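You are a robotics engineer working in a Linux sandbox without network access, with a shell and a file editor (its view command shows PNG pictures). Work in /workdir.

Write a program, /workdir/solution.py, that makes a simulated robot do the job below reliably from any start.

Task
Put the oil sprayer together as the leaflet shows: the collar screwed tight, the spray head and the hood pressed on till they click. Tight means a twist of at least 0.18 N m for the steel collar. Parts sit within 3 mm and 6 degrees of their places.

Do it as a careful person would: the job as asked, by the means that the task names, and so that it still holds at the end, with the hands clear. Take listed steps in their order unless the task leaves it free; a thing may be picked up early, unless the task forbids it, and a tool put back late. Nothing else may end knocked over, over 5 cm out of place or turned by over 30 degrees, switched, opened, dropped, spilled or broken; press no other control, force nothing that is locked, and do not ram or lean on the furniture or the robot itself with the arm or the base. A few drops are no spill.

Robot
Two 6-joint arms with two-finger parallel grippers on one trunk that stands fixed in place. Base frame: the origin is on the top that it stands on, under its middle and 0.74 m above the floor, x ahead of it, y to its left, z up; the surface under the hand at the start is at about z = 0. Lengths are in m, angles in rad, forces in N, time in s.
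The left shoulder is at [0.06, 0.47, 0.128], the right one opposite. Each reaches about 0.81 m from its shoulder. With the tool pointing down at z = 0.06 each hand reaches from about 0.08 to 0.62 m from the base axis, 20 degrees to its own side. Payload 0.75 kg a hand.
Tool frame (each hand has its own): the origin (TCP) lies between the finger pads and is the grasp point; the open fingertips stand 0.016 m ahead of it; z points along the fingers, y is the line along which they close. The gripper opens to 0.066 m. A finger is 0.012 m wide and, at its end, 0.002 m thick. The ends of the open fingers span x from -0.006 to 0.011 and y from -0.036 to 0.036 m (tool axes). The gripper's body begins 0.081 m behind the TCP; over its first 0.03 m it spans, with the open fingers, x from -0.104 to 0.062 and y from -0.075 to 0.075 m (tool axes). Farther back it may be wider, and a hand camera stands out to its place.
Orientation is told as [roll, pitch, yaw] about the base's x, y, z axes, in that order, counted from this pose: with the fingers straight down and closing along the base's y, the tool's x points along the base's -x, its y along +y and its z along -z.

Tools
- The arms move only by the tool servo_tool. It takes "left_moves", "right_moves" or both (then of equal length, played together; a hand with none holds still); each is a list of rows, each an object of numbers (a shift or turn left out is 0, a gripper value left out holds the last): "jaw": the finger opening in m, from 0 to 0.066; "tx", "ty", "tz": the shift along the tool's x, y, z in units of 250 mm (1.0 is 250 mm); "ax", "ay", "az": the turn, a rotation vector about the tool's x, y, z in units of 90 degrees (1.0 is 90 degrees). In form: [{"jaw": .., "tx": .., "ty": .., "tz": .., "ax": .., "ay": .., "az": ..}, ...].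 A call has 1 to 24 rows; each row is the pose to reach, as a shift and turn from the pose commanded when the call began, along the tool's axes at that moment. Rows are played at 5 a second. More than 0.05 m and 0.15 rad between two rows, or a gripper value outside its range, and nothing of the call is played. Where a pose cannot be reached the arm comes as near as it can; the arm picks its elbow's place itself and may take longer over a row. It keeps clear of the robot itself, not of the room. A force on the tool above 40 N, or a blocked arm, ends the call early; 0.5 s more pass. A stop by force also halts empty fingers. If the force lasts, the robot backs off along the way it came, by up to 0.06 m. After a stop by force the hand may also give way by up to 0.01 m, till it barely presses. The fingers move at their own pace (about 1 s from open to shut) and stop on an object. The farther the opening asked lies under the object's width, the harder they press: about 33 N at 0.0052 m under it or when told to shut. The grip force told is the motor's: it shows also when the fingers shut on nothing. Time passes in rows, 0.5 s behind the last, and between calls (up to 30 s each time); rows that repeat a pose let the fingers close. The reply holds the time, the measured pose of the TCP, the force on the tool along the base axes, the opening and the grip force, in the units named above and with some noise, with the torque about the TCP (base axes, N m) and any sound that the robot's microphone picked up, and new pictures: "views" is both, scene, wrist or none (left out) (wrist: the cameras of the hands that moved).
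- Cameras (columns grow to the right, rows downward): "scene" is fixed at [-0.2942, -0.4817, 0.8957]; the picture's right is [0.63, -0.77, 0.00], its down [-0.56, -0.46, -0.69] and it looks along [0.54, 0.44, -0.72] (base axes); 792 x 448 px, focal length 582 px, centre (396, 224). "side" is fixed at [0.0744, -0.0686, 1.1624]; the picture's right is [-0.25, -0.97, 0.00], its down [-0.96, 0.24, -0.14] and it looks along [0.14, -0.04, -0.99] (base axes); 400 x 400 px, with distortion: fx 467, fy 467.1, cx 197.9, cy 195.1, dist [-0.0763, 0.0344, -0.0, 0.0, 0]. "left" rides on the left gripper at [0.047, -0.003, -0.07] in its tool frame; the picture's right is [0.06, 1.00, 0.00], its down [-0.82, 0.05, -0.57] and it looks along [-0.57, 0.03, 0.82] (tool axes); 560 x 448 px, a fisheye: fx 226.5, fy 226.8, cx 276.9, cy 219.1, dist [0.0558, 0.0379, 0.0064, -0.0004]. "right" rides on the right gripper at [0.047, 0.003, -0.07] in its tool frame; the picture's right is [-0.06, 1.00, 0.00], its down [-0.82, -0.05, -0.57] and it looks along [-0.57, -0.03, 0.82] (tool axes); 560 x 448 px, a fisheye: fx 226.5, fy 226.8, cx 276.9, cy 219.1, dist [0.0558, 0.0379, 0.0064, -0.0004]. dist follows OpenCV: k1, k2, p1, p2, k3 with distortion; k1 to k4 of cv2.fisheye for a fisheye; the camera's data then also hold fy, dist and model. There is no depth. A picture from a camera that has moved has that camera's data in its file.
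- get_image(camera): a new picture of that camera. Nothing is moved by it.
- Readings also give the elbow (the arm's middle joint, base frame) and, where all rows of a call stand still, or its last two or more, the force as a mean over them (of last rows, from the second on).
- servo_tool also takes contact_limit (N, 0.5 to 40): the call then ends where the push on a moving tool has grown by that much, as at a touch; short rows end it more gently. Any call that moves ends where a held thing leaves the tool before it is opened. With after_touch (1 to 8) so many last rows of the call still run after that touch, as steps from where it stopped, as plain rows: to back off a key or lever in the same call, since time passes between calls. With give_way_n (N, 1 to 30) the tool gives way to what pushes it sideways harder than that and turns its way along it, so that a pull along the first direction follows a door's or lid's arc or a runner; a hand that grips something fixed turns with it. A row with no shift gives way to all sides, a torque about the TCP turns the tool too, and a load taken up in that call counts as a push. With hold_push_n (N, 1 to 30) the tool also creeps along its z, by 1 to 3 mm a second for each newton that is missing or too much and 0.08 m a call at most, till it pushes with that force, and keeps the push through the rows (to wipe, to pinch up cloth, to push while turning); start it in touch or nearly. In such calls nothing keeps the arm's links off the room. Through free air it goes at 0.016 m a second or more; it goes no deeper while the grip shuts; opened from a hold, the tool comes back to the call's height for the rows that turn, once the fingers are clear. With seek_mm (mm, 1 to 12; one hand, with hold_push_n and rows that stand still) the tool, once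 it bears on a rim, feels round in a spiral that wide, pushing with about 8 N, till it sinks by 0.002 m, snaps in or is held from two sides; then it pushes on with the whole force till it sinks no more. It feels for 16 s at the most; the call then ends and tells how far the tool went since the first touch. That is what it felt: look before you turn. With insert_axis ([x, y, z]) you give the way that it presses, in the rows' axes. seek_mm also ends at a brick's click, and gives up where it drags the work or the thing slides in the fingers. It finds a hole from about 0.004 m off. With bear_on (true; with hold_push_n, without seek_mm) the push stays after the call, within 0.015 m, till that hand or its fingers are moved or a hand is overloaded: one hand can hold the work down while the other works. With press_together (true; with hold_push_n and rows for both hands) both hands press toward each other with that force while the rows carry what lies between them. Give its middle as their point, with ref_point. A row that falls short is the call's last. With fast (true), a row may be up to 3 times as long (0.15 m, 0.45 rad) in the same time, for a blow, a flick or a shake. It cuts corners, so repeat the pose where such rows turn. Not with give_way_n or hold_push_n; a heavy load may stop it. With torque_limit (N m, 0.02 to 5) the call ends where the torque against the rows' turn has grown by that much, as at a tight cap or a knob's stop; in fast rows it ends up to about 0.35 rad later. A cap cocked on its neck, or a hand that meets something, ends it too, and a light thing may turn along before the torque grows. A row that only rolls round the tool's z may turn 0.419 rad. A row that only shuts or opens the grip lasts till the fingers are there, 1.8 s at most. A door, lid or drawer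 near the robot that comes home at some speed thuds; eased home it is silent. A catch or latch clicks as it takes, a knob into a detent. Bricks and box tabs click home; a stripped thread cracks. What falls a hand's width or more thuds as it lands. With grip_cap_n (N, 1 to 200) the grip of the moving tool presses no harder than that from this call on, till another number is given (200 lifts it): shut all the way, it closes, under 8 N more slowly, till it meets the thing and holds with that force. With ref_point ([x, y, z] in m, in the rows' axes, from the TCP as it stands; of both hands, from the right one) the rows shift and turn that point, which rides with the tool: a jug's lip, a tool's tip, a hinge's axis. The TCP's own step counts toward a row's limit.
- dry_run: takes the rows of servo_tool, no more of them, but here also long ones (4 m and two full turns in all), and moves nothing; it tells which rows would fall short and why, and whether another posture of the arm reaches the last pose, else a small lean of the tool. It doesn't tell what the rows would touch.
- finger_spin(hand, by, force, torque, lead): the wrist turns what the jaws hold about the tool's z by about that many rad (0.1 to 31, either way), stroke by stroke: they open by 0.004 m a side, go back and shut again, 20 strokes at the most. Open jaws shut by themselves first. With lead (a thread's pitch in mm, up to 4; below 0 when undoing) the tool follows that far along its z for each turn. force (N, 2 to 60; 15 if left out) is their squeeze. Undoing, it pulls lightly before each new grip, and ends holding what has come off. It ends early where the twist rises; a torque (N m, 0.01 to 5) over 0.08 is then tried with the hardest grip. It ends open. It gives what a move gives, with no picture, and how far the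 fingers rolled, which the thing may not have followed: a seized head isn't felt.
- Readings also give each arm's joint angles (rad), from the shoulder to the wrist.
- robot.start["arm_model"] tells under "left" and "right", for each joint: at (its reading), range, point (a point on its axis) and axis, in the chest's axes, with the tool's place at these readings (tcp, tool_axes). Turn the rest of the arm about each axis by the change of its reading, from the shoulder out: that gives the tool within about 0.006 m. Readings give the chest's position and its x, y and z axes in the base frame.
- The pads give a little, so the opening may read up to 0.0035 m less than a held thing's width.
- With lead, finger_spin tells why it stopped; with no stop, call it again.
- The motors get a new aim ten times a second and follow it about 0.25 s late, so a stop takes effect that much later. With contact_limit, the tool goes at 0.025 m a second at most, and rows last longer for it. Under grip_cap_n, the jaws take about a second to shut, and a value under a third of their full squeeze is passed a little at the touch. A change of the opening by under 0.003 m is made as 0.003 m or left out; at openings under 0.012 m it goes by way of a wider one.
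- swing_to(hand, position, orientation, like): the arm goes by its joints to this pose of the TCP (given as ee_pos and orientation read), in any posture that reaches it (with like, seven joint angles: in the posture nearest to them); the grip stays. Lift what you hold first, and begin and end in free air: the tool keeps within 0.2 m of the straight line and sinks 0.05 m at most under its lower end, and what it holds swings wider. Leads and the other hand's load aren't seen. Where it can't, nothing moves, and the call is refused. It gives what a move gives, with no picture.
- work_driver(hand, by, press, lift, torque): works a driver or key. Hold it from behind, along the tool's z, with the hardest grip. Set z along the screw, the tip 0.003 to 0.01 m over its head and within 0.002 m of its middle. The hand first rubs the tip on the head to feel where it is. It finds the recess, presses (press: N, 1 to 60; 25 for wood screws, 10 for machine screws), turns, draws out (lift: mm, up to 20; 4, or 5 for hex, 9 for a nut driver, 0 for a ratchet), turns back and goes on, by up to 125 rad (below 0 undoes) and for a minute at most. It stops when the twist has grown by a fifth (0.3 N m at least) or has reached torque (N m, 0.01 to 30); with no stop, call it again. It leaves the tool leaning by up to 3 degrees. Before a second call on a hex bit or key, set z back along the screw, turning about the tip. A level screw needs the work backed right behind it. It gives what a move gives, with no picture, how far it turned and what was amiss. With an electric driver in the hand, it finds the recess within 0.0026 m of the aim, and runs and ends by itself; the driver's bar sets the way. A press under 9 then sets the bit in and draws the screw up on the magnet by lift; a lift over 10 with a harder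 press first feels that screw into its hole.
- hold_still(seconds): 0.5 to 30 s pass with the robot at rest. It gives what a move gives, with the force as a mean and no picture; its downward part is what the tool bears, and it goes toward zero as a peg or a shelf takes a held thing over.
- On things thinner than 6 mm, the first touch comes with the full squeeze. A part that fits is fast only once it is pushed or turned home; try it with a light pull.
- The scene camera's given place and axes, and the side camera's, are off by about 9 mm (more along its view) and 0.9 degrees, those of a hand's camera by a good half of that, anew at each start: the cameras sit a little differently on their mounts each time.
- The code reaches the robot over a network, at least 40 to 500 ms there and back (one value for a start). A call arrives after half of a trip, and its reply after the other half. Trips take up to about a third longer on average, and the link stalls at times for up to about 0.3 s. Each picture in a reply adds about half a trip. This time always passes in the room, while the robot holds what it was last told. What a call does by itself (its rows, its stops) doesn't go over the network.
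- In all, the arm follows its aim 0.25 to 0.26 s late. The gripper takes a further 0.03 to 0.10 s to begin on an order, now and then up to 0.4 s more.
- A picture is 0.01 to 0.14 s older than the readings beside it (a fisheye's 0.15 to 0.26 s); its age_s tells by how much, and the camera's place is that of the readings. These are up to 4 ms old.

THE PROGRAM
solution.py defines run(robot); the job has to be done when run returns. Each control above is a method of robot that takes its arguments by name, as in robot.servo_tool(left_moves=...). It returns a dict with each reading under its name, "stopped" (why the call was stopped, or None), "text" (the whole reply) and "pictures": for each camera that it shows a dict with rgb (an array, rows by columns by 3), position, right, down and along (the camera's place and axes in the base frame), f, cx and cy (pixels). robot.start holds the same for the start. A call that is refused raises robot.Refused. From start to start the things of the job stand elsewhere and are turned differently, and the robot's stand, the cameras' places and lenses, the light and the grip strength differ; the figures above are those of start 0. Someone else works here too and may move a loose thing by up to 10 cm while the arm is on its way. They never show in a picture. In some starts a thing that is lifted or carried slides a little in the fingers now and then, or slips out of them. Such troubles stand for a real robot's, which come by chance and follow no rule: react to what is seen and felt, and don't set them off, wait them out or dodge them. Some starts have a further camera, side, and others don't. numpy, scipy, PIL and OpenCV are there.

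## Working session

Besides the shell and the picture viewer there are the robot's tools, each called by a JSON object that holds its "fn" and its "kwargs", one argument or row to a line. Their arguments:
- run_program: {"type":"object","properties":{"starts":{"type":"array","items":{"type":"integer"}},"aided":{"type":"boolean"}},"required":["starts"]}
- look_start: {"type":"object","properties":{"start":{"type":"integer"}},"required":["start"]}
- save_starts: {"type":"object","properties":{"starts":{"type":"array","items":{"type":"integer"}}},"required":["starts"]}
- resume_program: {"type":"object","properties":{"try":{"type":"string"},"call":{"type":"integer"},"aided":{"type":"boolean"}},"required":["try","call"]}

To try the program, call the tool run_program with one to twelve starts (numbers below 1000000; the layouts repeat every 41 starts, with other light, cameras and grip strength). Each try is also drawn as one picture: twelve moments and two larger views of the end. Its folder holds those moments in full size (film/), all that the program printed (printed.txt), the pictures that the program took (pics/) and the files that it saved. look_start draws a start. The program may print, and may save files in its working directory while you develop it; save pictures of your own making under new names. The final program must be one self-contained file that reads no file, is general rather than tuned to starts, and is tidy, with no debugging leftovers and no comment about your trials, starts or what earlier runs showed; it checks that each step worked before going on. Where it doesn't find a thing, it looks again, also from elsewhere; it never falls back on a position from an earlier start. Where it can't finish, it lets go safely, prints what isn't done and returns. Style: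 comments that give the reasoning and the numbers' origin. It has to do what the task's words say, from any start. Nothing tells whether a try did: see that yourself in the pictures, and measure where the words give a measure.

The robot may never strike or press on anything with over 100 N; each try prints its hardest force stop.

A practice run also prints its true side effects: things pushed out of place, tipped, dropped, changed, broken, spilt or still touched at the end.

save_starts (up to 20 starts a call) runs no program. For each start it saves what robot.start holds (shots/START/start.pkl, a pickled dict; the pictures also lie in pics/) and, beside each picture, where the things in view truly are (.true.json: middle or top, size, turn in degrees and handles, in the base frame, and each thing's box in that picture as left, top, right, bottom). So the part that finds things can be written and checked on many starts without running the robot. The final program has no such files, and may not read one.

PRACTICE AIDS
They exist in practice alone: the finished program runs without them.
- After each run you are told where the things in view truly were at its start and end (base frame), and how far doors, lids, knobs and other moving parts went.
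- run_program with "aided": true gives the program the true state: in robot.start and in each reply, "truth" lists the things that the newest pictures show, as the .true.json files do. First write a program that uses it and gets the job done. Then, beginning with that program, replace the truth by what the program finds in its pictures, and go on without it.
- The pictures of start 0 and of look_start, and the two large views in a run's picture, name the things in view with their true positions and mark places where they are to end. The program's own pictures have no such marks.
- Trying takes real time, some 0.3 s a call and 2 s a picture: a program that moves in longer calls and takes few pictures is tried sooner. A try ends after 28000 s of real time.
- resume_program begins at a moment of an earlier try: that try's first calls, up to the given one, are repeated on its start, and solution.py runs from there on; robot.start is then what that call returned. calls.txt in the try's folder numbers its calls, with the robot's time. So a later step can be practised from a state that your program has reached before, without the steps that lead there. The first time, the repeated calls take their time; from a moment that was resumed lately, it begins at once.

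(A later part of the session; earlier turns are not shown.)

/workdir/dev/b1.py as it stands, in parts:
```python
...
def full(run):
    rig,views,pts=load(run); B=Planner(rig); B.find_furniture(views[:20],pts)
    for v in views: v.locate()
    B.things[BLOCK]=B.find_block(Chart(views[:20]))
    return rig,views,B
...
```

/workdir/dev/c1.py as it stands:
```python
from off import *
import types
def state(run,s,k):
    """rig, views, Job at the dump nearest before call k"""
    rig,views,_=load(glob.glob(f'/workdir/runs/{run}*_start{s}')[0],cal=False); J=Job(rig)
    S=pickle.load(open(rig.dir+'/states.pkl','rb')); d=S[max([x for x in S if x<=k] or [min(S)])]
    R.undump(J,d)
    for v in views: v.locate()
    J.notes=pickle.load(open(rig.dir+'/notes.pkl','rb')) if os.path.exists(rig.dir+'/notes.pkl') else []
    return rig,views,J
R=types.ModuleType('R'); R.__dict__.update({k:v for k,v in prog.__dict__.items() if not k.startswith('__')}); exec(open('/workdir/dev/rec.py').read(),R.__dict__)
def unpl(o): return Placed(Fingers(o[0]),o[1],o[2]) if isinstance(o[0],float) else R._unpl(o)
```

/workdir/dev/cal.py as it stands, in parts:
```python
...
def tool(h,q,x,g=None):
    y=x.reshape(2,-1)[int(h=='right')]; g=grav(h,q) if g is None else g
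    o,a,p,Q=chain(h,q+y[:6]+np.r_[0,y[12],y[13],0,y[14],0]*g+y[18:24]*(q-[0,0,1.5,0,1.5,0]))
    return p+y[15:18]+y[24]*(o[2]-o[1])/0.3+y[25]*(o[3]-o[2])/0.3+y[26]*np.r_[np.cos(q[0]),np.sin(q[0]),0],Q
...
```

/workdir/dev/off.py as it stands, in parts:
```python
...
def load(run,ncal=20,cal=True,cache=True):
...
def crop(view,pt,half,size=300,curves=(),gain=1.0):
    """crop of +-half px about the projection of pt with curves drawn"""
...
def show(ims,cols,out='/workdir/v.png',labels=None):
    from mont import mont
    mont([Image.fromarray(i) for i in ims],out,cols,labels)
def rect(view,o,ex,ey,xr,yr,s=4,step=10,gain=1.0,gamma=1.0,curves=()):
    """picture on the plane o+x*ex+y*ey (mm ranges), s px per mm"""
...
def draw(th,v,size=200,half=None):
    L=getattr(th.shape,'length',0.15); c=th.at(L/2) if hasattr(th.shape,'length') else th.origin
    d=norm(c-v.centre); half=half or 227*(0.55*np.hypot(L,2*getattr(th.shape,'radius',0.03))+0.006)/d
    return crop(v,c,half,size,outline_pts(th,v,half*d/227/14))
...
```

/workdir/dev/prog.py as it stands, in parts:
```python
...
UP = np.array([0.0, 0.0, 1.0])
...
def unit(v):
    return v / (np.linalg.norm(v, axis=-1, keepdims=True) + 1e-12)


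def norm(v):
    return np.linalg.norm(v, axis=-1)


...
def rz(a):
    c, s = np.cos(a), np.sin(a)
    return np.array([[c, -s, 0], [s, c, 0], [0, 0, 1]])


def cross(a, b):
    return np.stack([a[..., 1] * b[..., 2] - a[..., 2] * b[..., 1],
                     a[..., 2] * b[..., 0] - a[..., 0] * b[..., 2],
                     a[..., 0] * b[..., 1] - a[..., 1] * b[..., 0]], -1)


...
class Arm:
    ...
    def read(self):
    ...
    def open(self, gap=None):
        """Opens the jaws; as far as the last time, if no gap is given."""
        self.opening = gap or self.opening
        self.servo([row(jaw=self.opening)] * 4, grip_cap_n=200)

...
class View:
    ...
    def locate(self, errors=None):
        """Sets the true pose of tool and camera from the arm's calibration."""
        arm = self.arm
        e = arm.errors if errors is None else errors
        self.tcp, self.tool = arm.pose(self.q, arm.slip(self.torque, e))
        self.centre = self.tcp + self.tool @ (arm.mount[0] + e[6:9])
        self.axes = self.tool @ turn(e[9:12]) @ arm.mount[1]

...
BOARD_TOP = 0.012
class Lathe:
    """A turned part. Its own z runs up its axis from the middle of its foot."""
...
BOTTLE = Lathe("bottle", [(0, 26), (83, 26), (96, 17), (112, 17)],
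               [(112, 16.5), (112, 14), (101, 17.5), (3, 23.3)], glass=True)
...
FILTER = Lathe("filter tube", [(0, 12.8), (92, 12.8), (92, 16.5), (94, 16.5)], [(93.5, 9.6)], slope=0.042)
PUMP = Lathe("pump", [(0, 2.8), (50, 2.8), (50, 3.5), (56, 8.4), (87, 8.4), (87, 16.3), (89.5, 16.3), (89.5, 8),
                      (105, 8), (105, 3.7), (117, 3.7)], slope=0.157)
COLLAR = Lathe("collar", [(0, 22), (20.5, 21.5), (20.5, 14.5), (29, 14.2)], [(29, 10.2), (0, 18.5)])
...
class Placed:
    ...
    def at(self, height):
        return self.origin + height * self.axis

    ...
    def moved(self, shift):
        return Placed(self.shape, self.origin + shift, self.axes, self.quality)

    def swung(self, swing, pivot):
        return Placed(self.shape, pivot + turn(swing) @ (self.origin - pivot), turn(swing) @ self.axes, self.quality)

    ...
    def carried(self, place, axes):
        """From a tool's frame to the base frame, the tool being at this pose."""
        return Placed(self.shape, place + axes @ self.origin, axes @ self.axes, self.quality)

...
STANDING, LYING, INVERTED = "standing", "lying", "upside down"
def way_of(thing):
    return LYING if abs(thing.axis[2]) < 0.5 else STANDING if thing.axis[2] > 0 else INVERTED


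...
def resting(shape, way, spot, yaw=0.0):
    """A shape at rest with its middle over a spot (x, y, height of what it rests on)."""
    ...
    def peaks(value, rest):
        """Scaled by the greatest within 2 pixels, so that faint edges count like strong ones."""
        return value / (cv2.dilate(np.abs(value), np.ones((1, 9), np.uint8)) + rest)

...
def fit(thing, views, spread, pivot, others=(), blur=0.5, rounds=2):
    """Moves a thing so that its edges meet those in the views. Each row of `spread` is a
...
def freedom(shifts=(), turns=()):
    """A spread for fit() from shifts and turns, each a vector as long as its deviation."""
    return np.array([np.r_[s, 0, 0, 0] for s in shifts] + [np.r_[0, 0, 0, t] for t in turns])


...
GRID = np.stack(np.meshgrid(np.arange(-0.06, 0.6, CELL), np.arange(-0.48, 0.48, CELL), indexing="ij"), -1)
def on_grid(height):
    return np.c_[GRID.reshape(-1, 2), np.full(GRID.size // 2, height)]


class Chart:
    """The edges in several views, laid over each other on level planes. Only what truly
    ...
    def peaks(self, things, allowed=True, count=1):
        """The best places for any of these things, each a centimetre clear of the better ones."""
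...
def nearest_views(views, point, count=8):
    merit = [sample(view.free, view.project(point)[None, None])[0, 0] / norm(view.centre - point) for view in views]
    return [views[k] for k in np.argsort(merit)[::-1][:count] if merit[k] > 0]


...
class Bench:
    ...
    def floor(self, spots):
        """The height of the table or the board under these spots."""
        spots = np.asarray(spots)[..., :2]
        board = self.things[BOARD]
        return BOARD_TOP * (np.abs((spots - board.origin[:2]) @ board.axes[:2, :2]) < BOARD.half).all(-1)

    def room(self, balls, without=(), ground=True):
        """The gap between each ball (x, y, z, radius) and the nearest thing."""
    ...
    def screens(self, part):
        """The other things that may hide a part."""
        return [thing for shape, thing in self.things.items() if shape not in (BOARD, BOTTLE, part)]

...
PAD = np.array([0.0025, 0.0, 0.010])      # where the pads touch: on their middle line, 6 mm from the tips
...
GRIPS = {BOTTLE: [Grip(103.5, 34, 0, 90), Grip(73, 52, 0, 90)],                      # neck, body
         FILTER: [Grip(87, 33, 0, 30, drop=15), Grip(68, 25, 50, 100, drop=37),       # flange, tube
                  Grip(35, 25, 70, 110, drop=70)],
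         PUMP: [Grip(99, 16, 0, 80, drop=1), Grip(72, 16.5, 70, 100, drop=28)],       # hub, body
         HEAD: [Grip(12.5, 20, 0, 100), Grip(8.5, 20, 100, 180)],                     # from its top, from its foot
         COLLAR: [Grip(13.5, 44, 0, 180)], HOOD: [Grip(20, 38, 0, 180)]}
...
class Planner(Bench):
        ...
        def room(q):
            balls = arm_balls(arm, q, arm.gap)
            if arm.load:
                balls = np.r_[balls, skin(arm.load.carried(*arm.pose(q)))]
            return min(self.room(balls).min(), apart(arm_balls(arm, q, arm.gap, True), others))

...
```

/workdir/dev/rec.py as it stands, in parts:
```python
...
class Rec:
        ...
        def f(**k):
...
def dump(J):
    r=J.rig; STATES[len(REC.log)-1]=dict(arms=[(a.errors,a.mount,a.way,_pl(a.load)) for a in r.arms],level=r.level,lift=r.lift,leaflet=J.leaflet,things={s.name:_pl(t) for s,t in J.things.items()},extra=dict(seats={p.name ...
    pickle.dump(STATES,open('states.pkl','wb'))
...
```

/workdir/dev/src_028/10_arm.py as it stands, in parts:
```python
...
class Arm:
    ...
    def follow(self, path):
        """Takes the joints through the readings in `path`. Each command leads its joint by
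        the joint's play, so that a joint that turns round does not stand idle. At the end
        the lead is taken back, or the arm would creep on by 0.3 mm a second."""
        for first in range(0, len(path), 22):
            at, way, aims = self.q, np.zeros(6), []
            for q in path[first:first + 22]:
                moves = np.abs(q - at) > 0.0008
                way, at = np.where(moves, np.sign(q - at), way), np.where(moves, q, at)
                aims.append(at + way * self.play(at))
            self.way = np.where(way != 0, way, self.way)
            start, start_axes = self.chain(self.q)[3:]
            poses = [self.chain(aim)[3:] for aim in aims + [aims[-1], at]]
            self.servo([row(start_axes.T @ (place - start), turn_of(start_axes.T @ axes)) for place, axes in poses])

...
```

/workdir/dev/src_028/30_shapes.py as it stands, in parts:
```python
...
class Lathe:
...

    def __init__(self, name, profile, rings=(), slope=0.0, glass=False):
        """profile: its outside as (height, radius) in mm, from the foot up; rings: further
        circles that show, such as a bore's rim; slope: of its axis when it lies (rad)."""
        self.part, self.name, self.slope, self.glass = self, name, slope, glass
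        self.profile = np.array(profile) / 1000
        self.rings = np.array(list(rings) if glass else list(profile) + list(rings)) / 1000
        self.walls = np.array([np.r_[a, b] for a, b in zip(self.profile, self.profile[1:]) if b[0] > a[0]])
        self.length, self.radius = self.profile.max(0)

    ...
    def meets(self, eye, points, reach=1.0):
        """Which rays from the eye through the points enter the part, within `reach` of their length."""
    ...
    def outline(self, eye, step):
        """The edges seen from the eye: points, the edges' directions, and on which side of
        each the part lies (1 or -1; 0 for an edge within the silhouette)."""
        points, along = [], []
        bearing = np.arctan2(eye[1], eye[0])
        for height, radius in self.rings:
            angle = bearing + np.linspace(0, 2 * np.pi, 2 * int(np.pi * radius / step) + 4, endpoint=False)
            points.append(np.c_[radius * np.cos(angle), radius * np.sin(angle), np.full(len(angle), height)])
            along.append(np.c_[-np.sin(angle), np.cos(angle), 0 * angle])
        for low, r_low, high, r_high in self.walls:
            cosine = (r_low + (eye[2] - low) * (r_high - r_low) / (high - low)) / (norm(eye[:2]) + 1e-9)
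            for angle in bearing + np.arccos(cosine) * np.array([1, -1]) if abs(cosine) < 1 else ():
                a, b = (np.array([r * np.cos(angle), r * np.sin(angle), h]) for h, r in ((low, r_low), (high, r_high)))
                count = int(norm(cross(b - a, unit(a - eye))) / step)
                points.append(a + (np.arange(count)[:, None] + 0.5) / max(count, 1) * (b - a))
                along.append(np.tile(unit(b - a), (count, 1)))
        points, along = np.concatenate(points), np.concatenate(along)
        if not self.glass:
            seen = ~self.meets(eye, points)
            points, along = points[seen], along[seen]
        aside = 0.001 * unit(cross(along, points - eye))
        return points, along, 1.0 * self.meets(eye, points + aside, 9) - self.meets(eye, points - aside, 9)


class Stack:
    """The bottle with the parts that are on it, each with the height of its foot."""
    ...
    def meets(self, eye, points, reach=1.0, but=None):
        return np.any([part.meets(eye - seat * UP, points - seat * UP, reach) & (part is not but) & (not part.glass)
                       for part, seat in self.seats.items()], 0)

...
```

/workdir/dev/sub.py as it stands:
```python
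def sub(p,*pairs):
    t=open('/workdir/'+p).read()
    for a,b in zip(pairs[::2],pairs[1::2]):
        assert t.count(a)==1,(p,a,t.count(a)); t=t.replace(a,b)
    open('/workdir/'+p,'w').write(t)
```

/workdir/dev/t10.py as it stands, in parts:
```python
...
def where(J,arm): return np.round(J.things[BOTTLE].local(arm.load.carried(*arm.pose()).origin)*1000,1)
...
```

```bash
cd /workdir/dev; cat > t2.py <<'E'
from c1 import *
out=[]
for d in sorted(glob.glob('/workdir/runs/02[6-8]_start*')+glob.glob('/workdir/runs/03[01]_start*')):
    run,s=d.split('/')[-1].split('_start')
    try: rig,views,J=state(run,s,999)
    except Exception as e: print(d,e); continue
    N=J.notes; rec=dict(name=run+'_'+s,down=[],watch=[])
    def strip(v):
        v.free; import copy; w=copy.copy(v); w.arm=None; return w
    for i,(k,tag,name,seen,was,others,n) in enumerate(N):
        if name!='spray head': continue
        if tag=='down':
            first=not(i and N[i-1][1]=='down' and N[i-1][2]==name)
            vs=[v for v in views if v.k<=k][-(1 if first else 2):]
            for v in vs: v.locate()
            rec['down'].append((k,first,seen,was,[strip(v) for v in vs]))
        if tag=='watch2':
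            vs=[v for v in views if v.k<=k][-2:]; ws=[]
            for v in vs:
                v.locate(); w=strip(v)
                sg=[x for x in N if x[0]==v.k and x[1]=='sight'][0]; w.centre=v.centre+others[1][1]-sg[3][1]; ws.append(w)
            rec['watch'].append((k,seen,was,others,ws))
    out.append(rec); print(rec['name'],len(rec['down']),len(rec['watch']),flush=True)
pickle.dump(out,open('/tmp/head.pkl','wb'))
E
python3 t2.py | tail -40; ls -la /tmp/head.pkl
```

```text
026_107 2 1
026_112 2 1
026_113 2 1
026_114 2 1
026_118 2 1
026_119 2 1
026_120 2 1
026_121 3 1
027_122 4 1
027_123 2 1
027_124 2 1
027_125 2 1
027_126 0 0
027_127 2 1
027_128 2 1
027_129 2 1
028_116 2 1
028_121 2 1
028_125 2 1
028_126 2 1
030_130 2 1
030_131 2 1
030_132 2 1
030_133 0 0
030_137 0 0
030_138 6 1
031_133 2 1
031_134 2 1
031_135 2 1
031_136 4 2
031_137 6 1
031_139 2 1
031_140 2 1
-rw-r--r-- 1 agent agent 240817032 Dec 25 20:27 /tmp/head.pkl
```

```bash
cd /workdir/dev; cat > t3.py <<'E'
from c1 import *
D=pickle.load(open('/tmp/head.pkl','rb'))
ims=[];lab=[]
for r in D:
    for k,seen,was,others,ws in r['watch']:
        th=unpl(seen); f=unpl(others[0])
        v=max(ws,key=lambda v:abs(unit(v.centre-th.origin)@f.axes[:,0]))
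        ex=unit(cross(th.axis,th.origin-v.centre))
        ims.append(rect(v,th.origin,ex,-th.axis,(-16,16),(-26,6),s=6,step=5,gain=1.2)); lab.append(r['name']+' %.2f'%th.quality)
show(ims,8,labels=lab)
E
python3 t3.py
```

```text
(no output)
```

View /workdir/v.png

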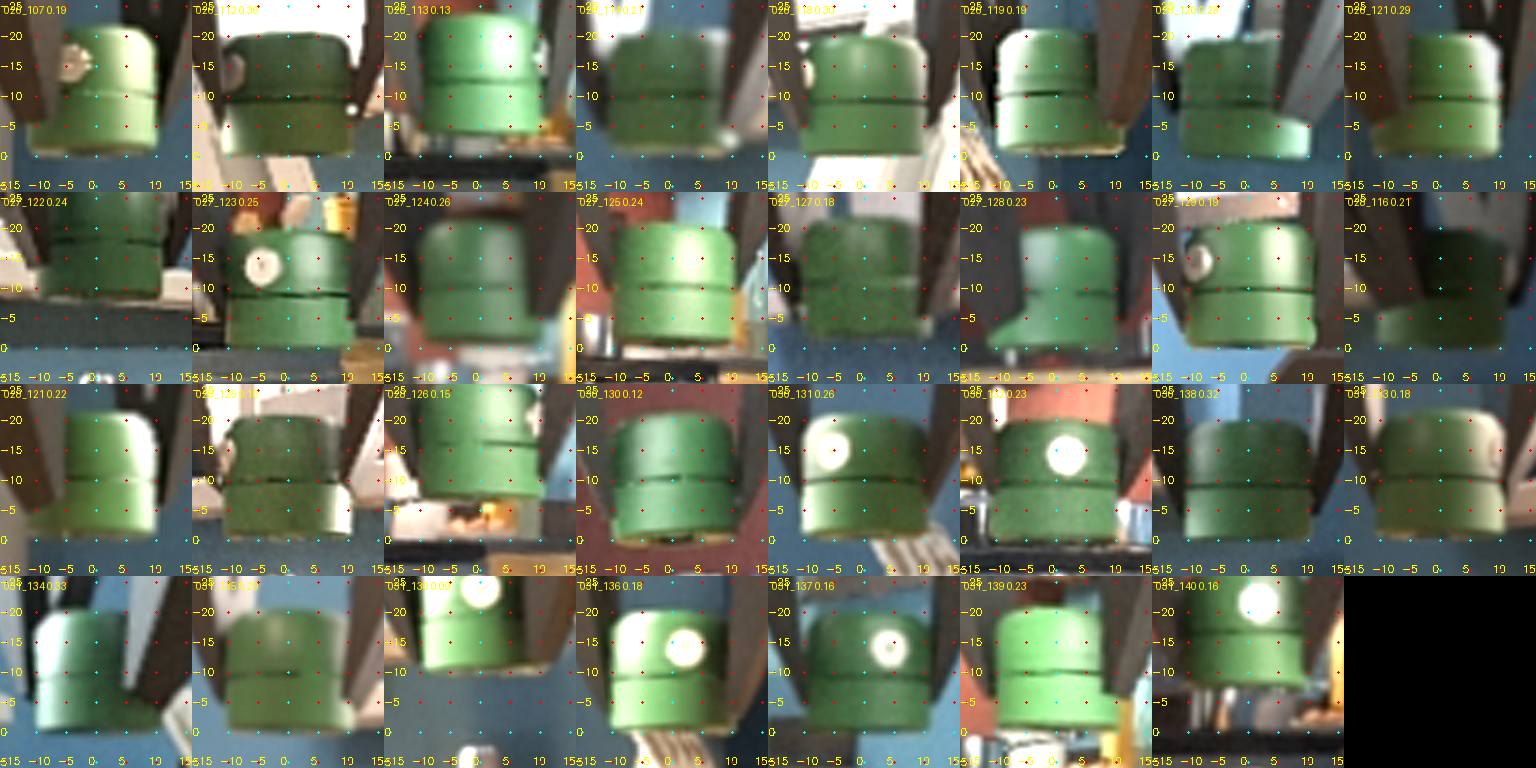

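```bash
cd /workdir/dev; cat > t4.py <<'E'
from c1 import *
D=pickle.load(open('/tmp/head.pkl','rb'))
V={'old':([(0, 10), (19, 9.8)], [(0, 4)]),
 'a':([(0,10),(18.5,9.7),(20,8.3)],[(0,4)]),
 'b':([(0,10),(18.5,9.7),(20,8.3)],[(9,10),(0,4)]),
 'c':([(0,10),(18,9.7),(19.5,8.7)],[(9,10),(0,4)]),
 'd':([(0,10),(19.5,9.5)],[(9,10),(0,4)]),
 'e':([(0,10),(8.5,10),(9.5,9.8),(18,9.7),(19.5,8.7)],[(0,4)]),
}
keys=sys.argv[1:] or V
for key in keys:
    H=Lathe('spray head',*V[key]); dz=[];dq=[];wz=[];wq=[];wt=[]
    for r in D:
        for k,first,seen,was,vs in r['down']:
            th=unpl(was); th.shape=H
            if not first or way_of(th)!=STANDING: continue
            s=fit(th,vs,freedom(np.diag([.004,.004,.001])),th.middle)
            if s.quality>.1: dz.append(s.origin[2]-th.origin[2]); dq.append(s.quality)
        for k,seen,was,others,ws in r['watch']:
            held=unpl(was); held.shape=H; f=unpl(others[0]); b=unpl(others[1]); axes=f.axes; pad=f.origin+axes@PAD; doubt=.003
            shifts=doubt*(axes*[.5,.12,.7]).T; turns=[3*doubt*axes[:,0],12*doubt*axes[:,1]]
            fits=[fit(held.swung(axes@sw,pad),ws,freedom(shifts,turns),pad,[f,b]) for sw in product((0,),(0,.12,-.12,.25,-.25),[0])]
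            s=max(fits,key=lambda s:s.quality+.04*(s is fits[0]))
            wz.append(s.origin[2]-held.origin[2]); wq.append(s.quality); wt.append(np.degrees(norm(cross(s.axis,held.axis))))
    print(key,'down z %.2f sd %.2f q %.3f'%(np.mean(dz)*1e3,np.std(dz)*1e3,np.mean(dq)),'watch q %.3f min %.2f tilt %.1f'%(np.mean(wq),min(wq),np.mean(wt)),np.round(np.array(wz)*1e3,1),flush=True)
E
(python3 t4.py old a b > /tmp/a.txt &  python3 t4.py c d e > /tmp/b.txt; wait); cat /tmp/a.txt /tmp/b.txt
```

```text
old down z -1.15 sd 1.10 q 0.378 watch q 0.220 min 0.09 tilt 1.2 [ 2.1  2.2  1.   3.2  2.5  2.   0.5  0.9 -4.6  2.1  2.2 -3.2  3.   3.1  3.6 -0.   2.2 -0.7 -4.4  3.2 -0.5 -0.8  2.8  0.7  2.   2.7 -4.5  4.7  0.8  1.7 -3. ]
a down z 0.49 sd 0.96 q 0.327 watch q 0.213 min 0.10 tilt 1.1 [ 2.1  2.2  3.9  3.2  2.5  2.   0.6  0.9 -4.6  2.1  2.1 -3.2  3.   2.9  3.6 -0.   2.2 -0.6 -4.4  3.3 -0.6 -0.8  2.7  0.9  1.9  2.7 -5.   4.7  0.8  1.7 -3. ]
b down z 0.73 sd 0.91 q 0.314 watch q 0.195 min 0.09 tilt 1.2 [ 2.1  2.3  4.3  3.1  2.5  2.   0.6  0.9 -4.6  2.2  2.1 -3.2  3.1  3.1  3.6  0.   2.2 -0.7 -4.5  3.3 -0.6 -1.1  2.7  0.7  2.   2.4 -4.8  4.8  0.8  1.6 -3.1]
c down z 1.12 sd 0.76 q 0.360 watch q 0.193 min 0.08 tilt 1.3 [ 2.1  2.2  4.2  3.1  2.5  2.   0.7  1.  -4.6  2.2  2.2 -3.1  3.1  3.2  3.6  0.   2.3 -0.7  3.2  3.3 -0.5 -1.   2.8  1.3  2.   2.7 -4.8  4.7  0.8  1.6 -3.1]
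d down z -0.26 sd 1.02 q 0.363 watch q 0.197 min 0.09 tilt 1.4 [ 2.   2.1 -3.1  3.1  2.5  2.   0.6  0.9 -4.6  2.1  2.1 -3.2  3.1  2.8  3.5 -0.   2.2 -1.1  3.4  3.2 -0.7 -1.2  2.8  0.7  2.   2.4 -4.8  4.8  0.7  1.6 -3.1]
e down z 1.28 sd 0.77 q 0.339 watch q 0.176 min 0.05 tilt 1.4 [ 2.1  2.2 -3.2  3.2  2.5  2.1  0.6  0.9 -4.7  2.1  2.2 -3.1  3.   3.1  3.7  1.5  2.2 -0.8 -6.4  3.2 -0.5 -0.9  2.7  1.1  1.9  2.7 -2.2  4.8  0.7  1.7 -3.1]
```

```bash
cd /workdir/dev; python3 - <<'E'
s=open('t4.py').read()
s=s.replace("}\nkeys",""" 'f':([(0,10),(18,9.7),(19.5,8.7)],[(0,4)]),
 'g':([(0,10),(18,9.7),(19.3,8.5)],[(9,10),(0,4)]),
 'h':([(0,10),(18.5,9.8),(19.5,8.9)],[(0,4)]),
 'i':([(0,10),(18.5,9.8),(19.5,8.9)],[(9,10),(0,4)]),
}
keys""").replace("held=unpl(was);","held=unpl(was).moved(0.002*UP);")
open('t4.py','w').write(s)
E
(python3 t4.py f g > /tmp/a.txt &  python3 t4.py h i > /tmp/b.txt; wait); cat /tmp/a.txt /tmp/b.txt
```

```text
f down z 0.88 sd 0.73 q 0.378 watch q 0.210 min 0.14 tilt 1.2 [ 0.1  0.3  2.1  1.2  0.5  0.1 -1.4 -1.   0.6  0.2  0.2 -5.1  1.1  1.2  3.1 -2.1  0.3 -2.6  1.2  1.4 -2.5 -2.8  0.8 -0.6 -0.   0.7  4.3  2.7 -1.2 -0.3  3.6]
g down z 1.16 sd 0.80 q 0.334 watch q 0.202 min 0.13 tilt 1.2 [ 0.8  0.3  2.3  1.2  0.5  0.1 -1.4 -1.   0.6  0.2  0.2 -5.   1.1  1.3  3.  -2.1  0.4 -2.6  1.1  1.4 -2.5 -2.7  0.8 -0.4  0.   0.7  4.4  2.8 -1.2 -0.3  3.7]
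h down z 0.41 sd 0.82 q 0.395 watch q 0.219 min 0.14 tilt 1.2 [ 0.2  0.3  2.   1.2  0.4  0.1 -1.4 -1.1  0.8  0.2  0.2 -5.1  1.2  1.1  1.7 -2.2  0.2 -2.6  1.2  1.3 -2.5 -2.8  0.7 -0.9 -0.   0.7  2.4  2.7 -1.3 -0.4  3.7]
i down z 0.60 sd 0.82 q 0.375 watch q 0.203 min 0.11 tilt 1.2 [ 0.1  0.3  2.1  1.1  0.5  0.1 -1.4 -1.1  0.6  0.2  0.1 -5.1  1.1  1.2  1.9 -2.1  0.3 -2.7  1.1  1.4 -2.6 -2.8  0.8 -1.2  0.   0.6  4.2  2.8 -1.2 -0.4  3.5]
```

```bash
cd /workdir/dev; grep -h "over bottle" ../runs/0[23]*/out.txt | awk '{print $5}' | sort | uniq -c | tr '\n' ';'; cat > t5.py <<'E'
from c1 import *
ims=[];lab=[]
for run,s in (('031',136),('031',134)):
  rig,views,J=state(run,s,999)
  for k,tag,name,seen,was,others,n in J.notes:
    if tag=='over':
        v=[v for v in views if v.k<=k][-1]; th=unpl(seen)
        ims.append(draw(th,v,390)); lab.append(f'{s} {k} {th.quality:.2f}')
        d=norm(th.middle-v.centre); ims.append(crop(v,th.middle,227*(0.55*np.hypot(.112,.052)+0.006)/d,390)); lab.append('')
show(ims,4,labels=lab)
E
python3 t5.py
```

```text
      4 0.00;      1 0.05;      1 0.07;      2 0.08;      1 0.09;      5 0.10;      8 0.11;     14 0.12;      7 0.13;      8 0.14;      6 0.15;     11 0.16;     10 0.17;      4 0.18;      2 0.19;      1 0.20;      1 0.23;      1 0.24;      1 0.25;      2 0.32;      1 0.37;      1 0.42;
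```

View /workdir/v.png

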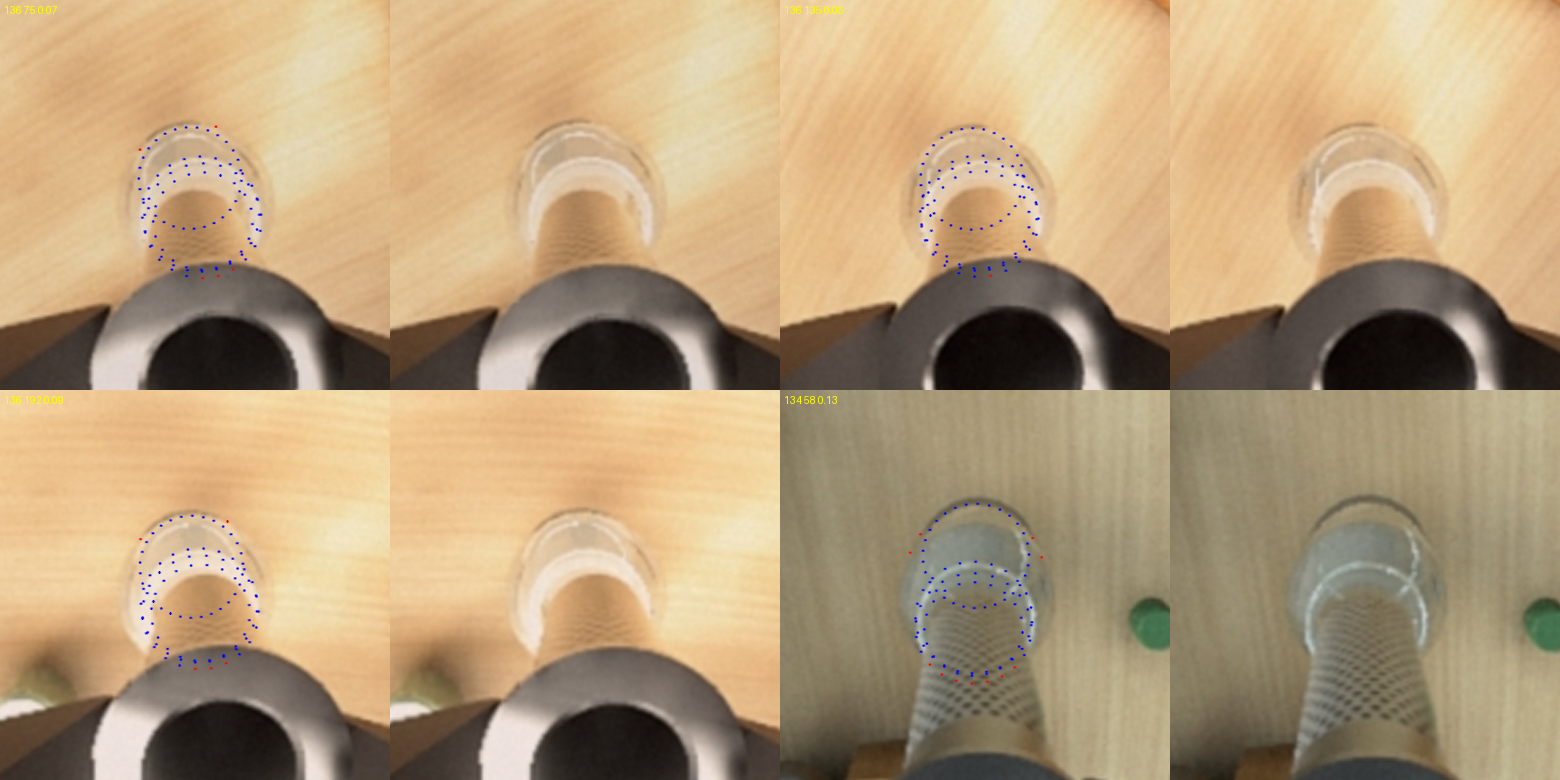

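```bash
cd /workdir/dev; cat > t6.py <<'E'
from c1 import *
B2=Lathe("bottle", [(0, 26), (83, 26), (96, 17), (112, 17)],[(112, 16.5), (112, 14), (101, 17.5), (3, 23.3),(83,26)], glass=True)
T=[];Z=[]
for d in sorted(glob.glob('/workdir/runs/02[6-8]_start*')+glob.glob('/workdir/runs/03[01]_start*'))[int(sys.argv[1])::2]:
    run,s=d.split('/')[-1].split('_start')
    try: rig,views,J=state(run,s,999)
    except Exception as e: continue
    for k,tag,name,seen,was,others,n in J.notes:
        if tag!='over': continue
        v=[v for v in views if v.k<=k][-1]; b=unpl(was)
        held=GRIPS[FILTER][0].held(FILTER,0).carried(v.tcp,v.tool)
        if norm(held.origin[:2]-b.origin[:2])>0.01: continue
        res=[];null=[]
        for sh in (BOTTLE,B2):
            b.shape=sh
            res.append(fit(b,[v],freedom(0.003*np.eye(3)[:2]),b.middle,[held]).quality)
            zs=[]
            for a in (-1.2,-0.6,0,0.6,1.2):
                off=rz(a)@unit(-v.tool[:,0]*[1,1,0])*0.07
                zs.append(fit(b.moved(off),[v],freedom(0.003*np.eye(3)[:2]),b.middle+off,[held.moved(off*0.6)]).quality)
            null.append(zs)
        print(run,s,k,np.round(res,2),np.round(null,2).tolist(),flush=True)
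E
(python3 t6.py 0 > /tmp/a.txt &  python3 t6.py 1 > /tmp/b.txt; wait); cat /tmp/a.txt /tmp/b.txt
```

```text
027 122 75 [0.13 0.19] [[0.019999999552965164, 0.05000000074505806, 0.07000000029802322, 0.019999999552965164, 0.03999999910593033], [0.009999999776482582, 0.03999999910593033, 0.03999999910593033, 0.029999999329447746, 0.03999999910593033]]
027 128 139 [0.14 0.17] [[0.019999999552965164, 0.07000000029802322, 0.029999999329447746, 0.009999999776482582, 0.029999999329447746], [0.029999999329447746, 0.05000000074505806, 0.019999999552965164, 0.03999999910593033, 0.019999999552965164]]
028 116 76 [0.11 0.13] [[0.009999999776482582, -0.0, 0.05999999865889549, 0.009999999776482582, 0.05000000074505806], [0.009999999776482582, 0.029999999329447746, 0.07000000029802322, 0.009999999776482582, 0.03999999910593033]]
030 132 63 [0.13 0.17] [[0.019999999552965164, 0.05000000074505806, 0.10000000149011612, 0.05000000074505806, 0.03999999910593033], [0.0, 0.07000000029802322, 0.03999999910593033, 0.07000000029802322, 0.029999999329447746]]
030 137 75 [0.12 0.13] [[0.009999999776482582, 0.03999999910593033, 0.05000000074505806, 0.029999999329447746, 0.03999999910593033], [0.009999999776482582, 0.03999999910593033, 0.12999999523162842, 0.029999999329447746, 0.029999999329447746]]
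031 137 77 [0.12 0.13] [[0.009999999776482582, 0.05000000074505806, 0.09000000357627869, 0.029999999329447746, 0.029999999329447746], [0.0, 0.05000000074505806, 0.12999999523162842, 0.03999999910593033, 0.029999999329447746]]
026 114 74 [0.12 0.12] [[0.03999999910593033, 0.03999999910593033, 0.09000000357627869, 0.009999999776482582, 0.019999999552965164], [0.019999999552965164, 0.03999999910593033, 0.05000000074505806, 0.029999999329447746, 0.009999999776482582]]
027 125 80 [0.12 0.12] [[0.009999999776482582, 0.029999999329447746, 0.03999999910593033, 0.05999999865889549, 0.03999999910593033], [0.009999999776482582, 0.03999999910593033, 0.11999999731779099, 0.05000000074505806, 0.019999999552965164]]
027 127 77 [0.11 0.13] [[0.029999999329447746, 0.07000000029802322, 0.07999999821186066, 0.05000000074505806, 0.029999999329447746], [0.009999999776482582, 0.05000000074505806, 0.07000000029802322, 0.03999999910593033, 0.019999999552965164]]
031 136 75 [0.07 0.1 ] [[0.019999999552965164, 0.03999999910593033, 0.07999999821186066, 0.09000000357627869, 0.019999999552965164], [0.029999999329447746, 0.03999999910593033, 0.05999999865889549, 0.07000000029802322, 0.019999999552965164]]
031 136 135 [0.05 0.1 ] [[0.019999999552965164, 0.03999999910593033, 0.07999999821186066, 0.11999999731779099, 0.019999999552965164], [0.019999999552965164, 0.029999999329447746, 0.07999999821186066, 0.09000000357627869, 0.019999999552965164]]
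031 136 192 [0.09 0.15] [[0.009999999776482582, 0.07999999821186066, 0.03999999910593033, 0.05999999865889549, 0.03999999910593033], [0.029999999329447746, 0.05999999865889549, 0.03999999910593033, 0.029999999329447746, 0.029999999329447746]]
```

```bash
cd /workdir/dev; cat h5.py; cat g6.py; cat sub.py
```

```text
from c1 import *
import gc
prog.say=lambda *a:None
ds=sorted(glob.glob('/workdir/runs/02[2-9]_start*')+glob.glob('/workdir/runs/03*_start*')+glob.glob('/workdir/runs/010_start*'),key=lambda d:int(d.split('start')[1])%41)
for d in ds[int(sys.argv[1])::2]:
    run,s=os.path.basename(d).split('_start')
    if not os.path.exists(d+'/log.pkl'): continue
    try: rig,views,pts=load(d)
    except Exception as e: print(run,s,'load',e); continue
    views=views[:20]; J=Job(rig); J.find_furniture(views,pts); C={}; T=truth(int(s)%41); orig=J.refit
    def refit(g,v,doubt=0.003):
        t=orig(g,v,doubt); C.setdefault(t.shape.part,[]).append((WAYS[t.shape.part].get(way_of(g),1)*t.quality*g.quality,t)); return t
    J.refit=refit; o=[]
    try: J.find_things(views)
    except Trouble as e: o.append(str(e))
    for n,p in NAMES.items():
        c=sorted(C[p],key=lambda c:-c[0]); b=c[0]; r=[x for x in c if norm(x[1].middle-b[1].middle)>0.02 or x[1].axis@b[1].axis<0.7]
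        err=norm(b[1].middle[:2]-np.array(T[n]['centre'][:2])); tw=LYING if 45<T[n]['tilt']<135 else STANDING if T[n]['tilt']<=45 else INVERTED
        o.append('%s %.2f/%.2f%s%s'%(n[:2],b[0],r[0][0] if r else 0,'!' if r and r[0][0]>0.65*b[0] else ' ','WRONG' if err>0.02 or tw!=way_of(b[1]) else ''))
    print('%2d'%(int(s)%41),run,s,*o,flush=True); del rig,views,J,C,orig; gc.collect()
from c1 import *
import gc
for d in sorted(glob.glob('/workdir/runs/02[6-9]_start*')+glob.glob('/workdir/runs/030_start*'))[int(sys.argv[1])::2]:
    run,s=os.path.basename(d).split('_start')
    if not os.path.exists(d+'/log.pkl'): continue
    rig,views,J=state(run,s,9999); S=pickle.load(open(d+'/states.pkl','rb')); o=[]
    V={v.k:v for v in views}; N=J.notes
    for i,(k,tag,name,seen,was,others,nv) in enumerate(N):
        if tag!='sight' or others or not isinstance(was[0],dict): continue
        prev=[n for n in N[:i] if n[1]=='sight']
        if not prev or len(prev[-1][4][0])>=len(was[0]): continue
        v=V[k]; b=unpl(was); n=len(was[0]); r=[]
        if n<3: continue
        across=cross(unit((b.origin-v.centre)*[1,1,0]),UP)
        def q(m,last):
            st={p:HOME[p] for p in PARTS[1:m]}
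            if m==4 and last: st[COLLAR]=REST[COLLAR]
            return fit(Placed(Stack(st),b.origin+0.0015*UP,b.axes),[v],freedom([0.0025*across,0.0012*UP]),b.at(0.112)).quality
        me=q(n,True)
        if n>3: r.append('+%s %.2f'%(PARTS[n-1].name[:2],me/q(n-1,False)))
        if n<6 and n!=4: r.append('-%s %.2f'%(PARTS[n].name[:2],q(n+1,True)/me))
        o.append(' '.join(r))
    print(run,s,' | '.join(o),flush=True); del rig,views,J,V; gc.collect()
def sub(p,*pairs):
    t=open('/workdir/'+p).read()
    for a,b in zip(pairs[::2],pairs[1::2]):
        assert t.count(a)==1,(p,a,t.count(a)); t=t.replace(a,b)
    open('/workdir/'+p,'w').write(t)
```

```bash
cd /workdir/dev; cat > t7.py <<'E'
from c1 import *
import gc
prog.say=lambda *a:None
class G(Lathe):
    def __init__(s,extra):
        super().__init__("bottle", [(0, 26), (83, 26), (96, 17), (112, 17)],[(112, 16.5), (112, 14), (101, 17.5), (3, 23.3)], glass=True)
        s.ex=Lathe("x",[(0, 26), (83, 26), (96, 17), (112, 17)],extra,glass=True) if extra else None
        if extra: s.exr=np.array(extra)/1000
    def outline(s,eye,step):
        a=super().outline(eye,step)
        if not s.ex: return a
        p,al,i=s.ex.outline(eye,step); k=(i!=0)&(np.abs(al[:,2])<1e-6)
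        return [np.r_[x,y[k]] for x,y in zip(a,(p,al,i))]
VAR=[G([]),G([(83,26)]),G([(83,26),(0,26)]),G([(84,25.6)])]
for d in sorted(glob.glob('/workdir/runs/02[6-8]_start*')+glob.glob('/workdir/runs/03[01]_start*'))[int(sys.argv[1])::2]:
    run,s=d.split('/')[-1].split('_start')
    try: rig,views,J=state(run,s,999)
    except Exception as e: continue
    o=[]; done=set()
    for k,tag,name,seen,was,others,n in J.notes:
        if name!='bottle' or (isinstance(was[0],dict) and len(was[0])>1) or tag in done: continue
        done.add(tag)
        v=[v for v in views if v.k<=k][-1]; b=unpl(was); v.locate(); res=[]
        for sh in VAR:
            b.shape=sh
            if tag=='over':
                held=GRIPS[FILTER][0].held(FILTER,0).carried(v.tcp,v.tool)
                if norm(held.origin[:2]-b.origin[:2])>0.01: held=GRIPS[FILTER][0].held(FILTER,0).moved([0,0,-1]).carried(v.tcp,v.tool)
                res.append(fit(b,[v],freedom(0.003*np.eye(3)[:2]),b.middle,[held]).quality)
            elif tag=='sight':
                across=cross(unit((b.origin-v.centre)*[1,1,0]),UP)
                res.append(fit(b.moved(0.0015*UP),[v],freedom([0.0025*across,0.0012*UP]),b.at(0.112),[unpl(x) for x in others]).quality)
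            else: res.append(fit(b,[v],freedom(np.diag([.004,.004,.001])),b.middle).quality)
        print(tag,run,s,*['%.3f'%r for r in res])
    # search
    rig,views,J=state(run,s,0); ch=Chart(views[:20]); b0=J.things[BOTTLE]; 
    cells=np.c_[on_grid(0.03), np.full(GRID.size // 2, 0.008)]
    J.things={k:v for k,v in J.things.items() if k not in (PUMP,COLLAR)}
    allowed=(J.room(cells,(BOTTLE,),ground=False)>0).reshape(GRID.shape[:2])&(J.floor(GRID)>0)
    me=[];ru=[]
    for sh in VAR:
        c=[]
        for g in ch.peaks([resting(sh,STANDING,BOARD_TOP*UP)],allowed,3):
            t=fit(g,nearest_views(ch.views,g.middle),freedom(np.diag([.003,.003,.001])),g.middle,J.screens(BOTTLE)); c.append((t.quality*g.quality,norm(t.origin-b0.origin)<0.01))
        me.append(max([m for m,ok in c if ok]+[0])); ru.append(max([m for m,ok in c if not ok]+[0]))
    print('search',run,s,*['%.3f'%r for r in me]); print('runner',run,s,*['%.3f'%r for r in ru],flush=True)
    del rig,views,J,ch; gc.collect()
E
(python3 t7.py 0 > /tmp/a.txt &  python3 t7.py 1 > /tmp/b.txt; wait); cat /tmp/a.txt /tmp/b.txt > /tmp/c.txt; python3 - <<'E'
import numpy as np,collections
D=collections.defaultdict(list)
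for l in open('/tmp/c.txt'):
    w=l.split(); D[w[0]].append(list(map(float,w[3:])))
for k,v in D.items():
    v=np.array(v); print(k,len(v),'mean',v.mean(0).round(3),'low',np.sort(v,0)[:3].T.round(3).tolist(),'max',v.max(0))
E
```

```text
down 26 mean [0.182 0.197 0.211 0.198] low [[0.112, 0.15, 0.157], [0.101, 0.152, 0.16], [0.108, 0.171, 0.173], [0.098, 0.155, 0.159]] max [0.227 0.243 0.261 0.241]
set 26 mean [0.175 0.197 0.207 0.197] low [[0.139, 0.145, 0.146], [0.139, 0.141, 0.154], [0.143, 0.144, 0.174], [0.142, 0.146, 0.152]] max [0.219 0.242 0.267 0.243]
over 33 mean [0.108 0.133 0.145 0.133] low [[0.068, 0.076, 0.077], [0.078, 0.084, 0.089], [0.089, 0.099, 0.102], [0.08, 0.082, 0.082]] max [0.179 0.21  0.201 0.212]
sight 33 mean [0.164 0.16  0.165 0.16 ] low [[0.081, 0.091, 0.1], [0.081, 0.085, 0.091], [0.086, 0.114, 0.117], [0.082, 0.089, 0.091]] max [0.303 0.291 0.291 0.287]
search 33 mean [0.058 0.071 0.071 0.076] low [[0.025, 0.033, 0.033], [0.029, 0.031, 0.035], [0.03, 0.031, 0.033], [0.032, 0.033, 0.036]] max [0.096 0.126 0.123 0.134]
runner 33 mean [0.004 0.003 0.003 0.003] low [[0.001, 0.002, 0.002], [0.001, 0.001, 0.002], [0.001, 0.001, 0.001], [0.001, 0.001, 0.001]] max [0.009 0.005 0.006 0.006]
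```

```bash
cd /workdir/dev; cp -r ../src src_031; python3 - <<'E'
from sub import sub
sub('src/30_shapes.py',
'''    def __init__(self, name, profile, rings=(), slope=0.0, glass=False):
        """profile: its outside as (height, radius) in mm, from the foot up; rings: further
        circles that show, such as a bore's rim; slope: of its axis when it lies (rad)."""
''','''    def __init__(self, name, profile, rings=(), slope=0.0, glass=False, bends=()):
        """profile: its outside as (height, radius) in mm, from the foot up; rings: further
        circles that show, such as a bore's rim; slope: of its axis when it lies (rad);
        bends: those of a glass's profile that show, and then only on its silhouette."""
''',
'''        self.rings = np.array(list(rings) if glass else list(profile) + list(rings)) / 1000
''','''        self.rings = np.array(list(bends if glass else profile) + list(rings)) / 1000
        self.bends = self.rings[:len(bends), 0]
''',
'''        if not self.glass:
            seen = ~self.meets(eye, points)
            points, along = points[seen], along[seen]
        aside = 0.001 * unit(cross(along, points - eye))
        return points, along, 1.0 * self.meets(eye, points + aside, 9) - self.meets(eye, points - aside, 9)
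''','''        aside = 0.001 * unit(cross(along, points - eye))
        inside = 1.0 * self.meets(eye, points + aside, 9) - self.meets(eye, points - aside, 9)
        hidden = np.isin(points[:, 2], self.bends) & (inside == 0) if self.glass else self.meets(eye, points)
        return points[~hidden], along[~hidden], inside[~hidden]
''',
'''(101, 17.5), (3, 23.3)], glass=True)''','''(101, 17.5), (3, 23.3)], glass=True, bends=[(0, 26), (83, 26)])''',
'''[(0, 10), (19, 9.8)]''','''[(0, 10), (18.5, 9.8), (19.5, 8.9)]''')
sub('src/10_arm.py',
'''                way, at = np.where(moves, np.sign(q - at), way), np.where(moves, q, at)
''','''                # A joint's lead changes sides over two rows; in one, the row could get too long.
                way, at = np.clip(way + moves * np.sign(q - at), -1, 1), np.where(moves, q, at)
''')
E
cd ..; python3 build.py dev/rec.py dev/main.py; cd dev; sed -i "s#glob.glob('/workdir/runs/030_start\*')#glob.glob('/workdir/runs/03*_start*')#" g6.py; (python3 g6.py 0 > /tmp/a.txt &  python3 g6.py 1 > /tmp/b.txt; wait); cat /tmp/a.txt /tmp/b.txt
```

```text
026 107 -co 0.81 | +co 5.16 | +sp 1.17 -ho 0.65 | +ho 3.61
026 113 -co 1.10 | +co 4.47 | +sp 1.10 -ho 0.78 | +ho 2.12
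026 118 -co 0.31 | +co 3.68 | +sp 1.32 -ho 0.63 | +ho 6.09
026 120 -co 0.96 | +co 1.73 | +sp 1.03 -ho 0.63 | +ho 4.19
027 122 -co 0.58 | +co 2.84 | +sp 1.10 -ho 0.73 | +ho 1.94
027 124 -co 0.49 | +co 4.04 | +sp 1.05 -ho 0.53 | +ho 2.30
027 126 
027 128 -co 0.29 | +co 5.12 | +sp 1.09 -ho 0.81 | +ho 1.76
028 116 -co 0.42 | +co 2.25 | +sp 1.11 -ho 1.23 | +ho 1.95
028 125 -co 0.55 | +co 2.21 | +sp 1.00 -ho 0.63 | +ho 2.51
029 100 -co 0.43 | +co 1.79 | +sp 1.01 -ho 0.80 | +ho 1.57
029 102 -co 0.36 | +co 3.92 | +sp 1.18 -ho 0.68 | +ho 1.25
029 104 -co 0.87 | +co 5.62 | +sp 1.34 -ho 0.90 | +ho 1.40
030 130 -co 0.40 | +co 1.99 | +sp 1.02 -ho 0.71 | +ho 3.50
030 132 -co 0.88 | +co 2.43 | +sp 0.97 -ho 0.78 | +ho 2.45
030 137 -co 0.57 | +co 2.80
031 133 -co 0.36 | +co 3.35 | +sp 1.15 -ho 0.52 | +ho 4.35
031 135 -co 0.82 | +co 2.53 | +sp 1.20 -ho 0.38 | +ho 3.43
031 137 -co 0.79 | +co 2.07 | +sp 1.12 -ho 0.88 | +ho 1.78
031 140 -co 0.73 | +co 2.09 | +sp 1.01 -ho 0.65 | +ho 1.97
026 112 -co 0.30 | +co 3.77 | +sp 1.13 -ho 0.64 | +ho 1.90
026 114 -co 0.55 | +co 5.41 | +sp 1.07 -ho 0.91 | +ho 4.55
026 119 -co 0.61 | +co 3.47 | +sp 1.15 -ho 0.65 | +ho 2.53
026 121 -co 0.75 | +co 1.89 | +sp 1.13 -ho 0.74 | +ho 2.51
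027 123 -co 0.24 | +co 2.87 | +sp 1.60 -ho 0.21 | +ho 2.94
027 125 -co 0.45 | +co 3.80 | +sp 1.25 -ho 0.23 | +ho 2.09
027 127 -co 0.68 | +co 1.76 | +sp 1.18 -ho 0.79 | +ho 2.71
027 129 -co 0.69 | +co 4.16 | +sp 1.17 -ho 0.73 | +ho 3.10
028 121 -co 0.81 | +co 1.81 | +sp 1.09 -ho 0.66 | +ho 2.69
028 126 -co 1.05 | +co 2.21 | +sp 1.05 -ho 0.94 | +ho 2.14
029 103 -co 0.46 | +co 2.44 | +sp 1.06 -ho 0.63 | +ho 0.64
029 105 -co 0.44 | +co 2.58
030 131 -co 0.43 | +co 3.50 | +sp 1.00 -ho 0.38 | +ho 4.38
030 133 
030 138 -co 0.80 | +co 3.99 | +sp 1.02 -ho 0.44 | +ho 3.41
031 134 -co 0.74 | +co 4.82 | +sp 1.00 -ho 0.84 | +ho 1.61
031 136 -co 0.30 | +co 2.78 | +sp 1.11 -ho 0.61 | +ho 2.97
031 139 -co 0.69 | +co 2.90 | +sp 0.99 -ho 0.62 | +ho 3.11
```

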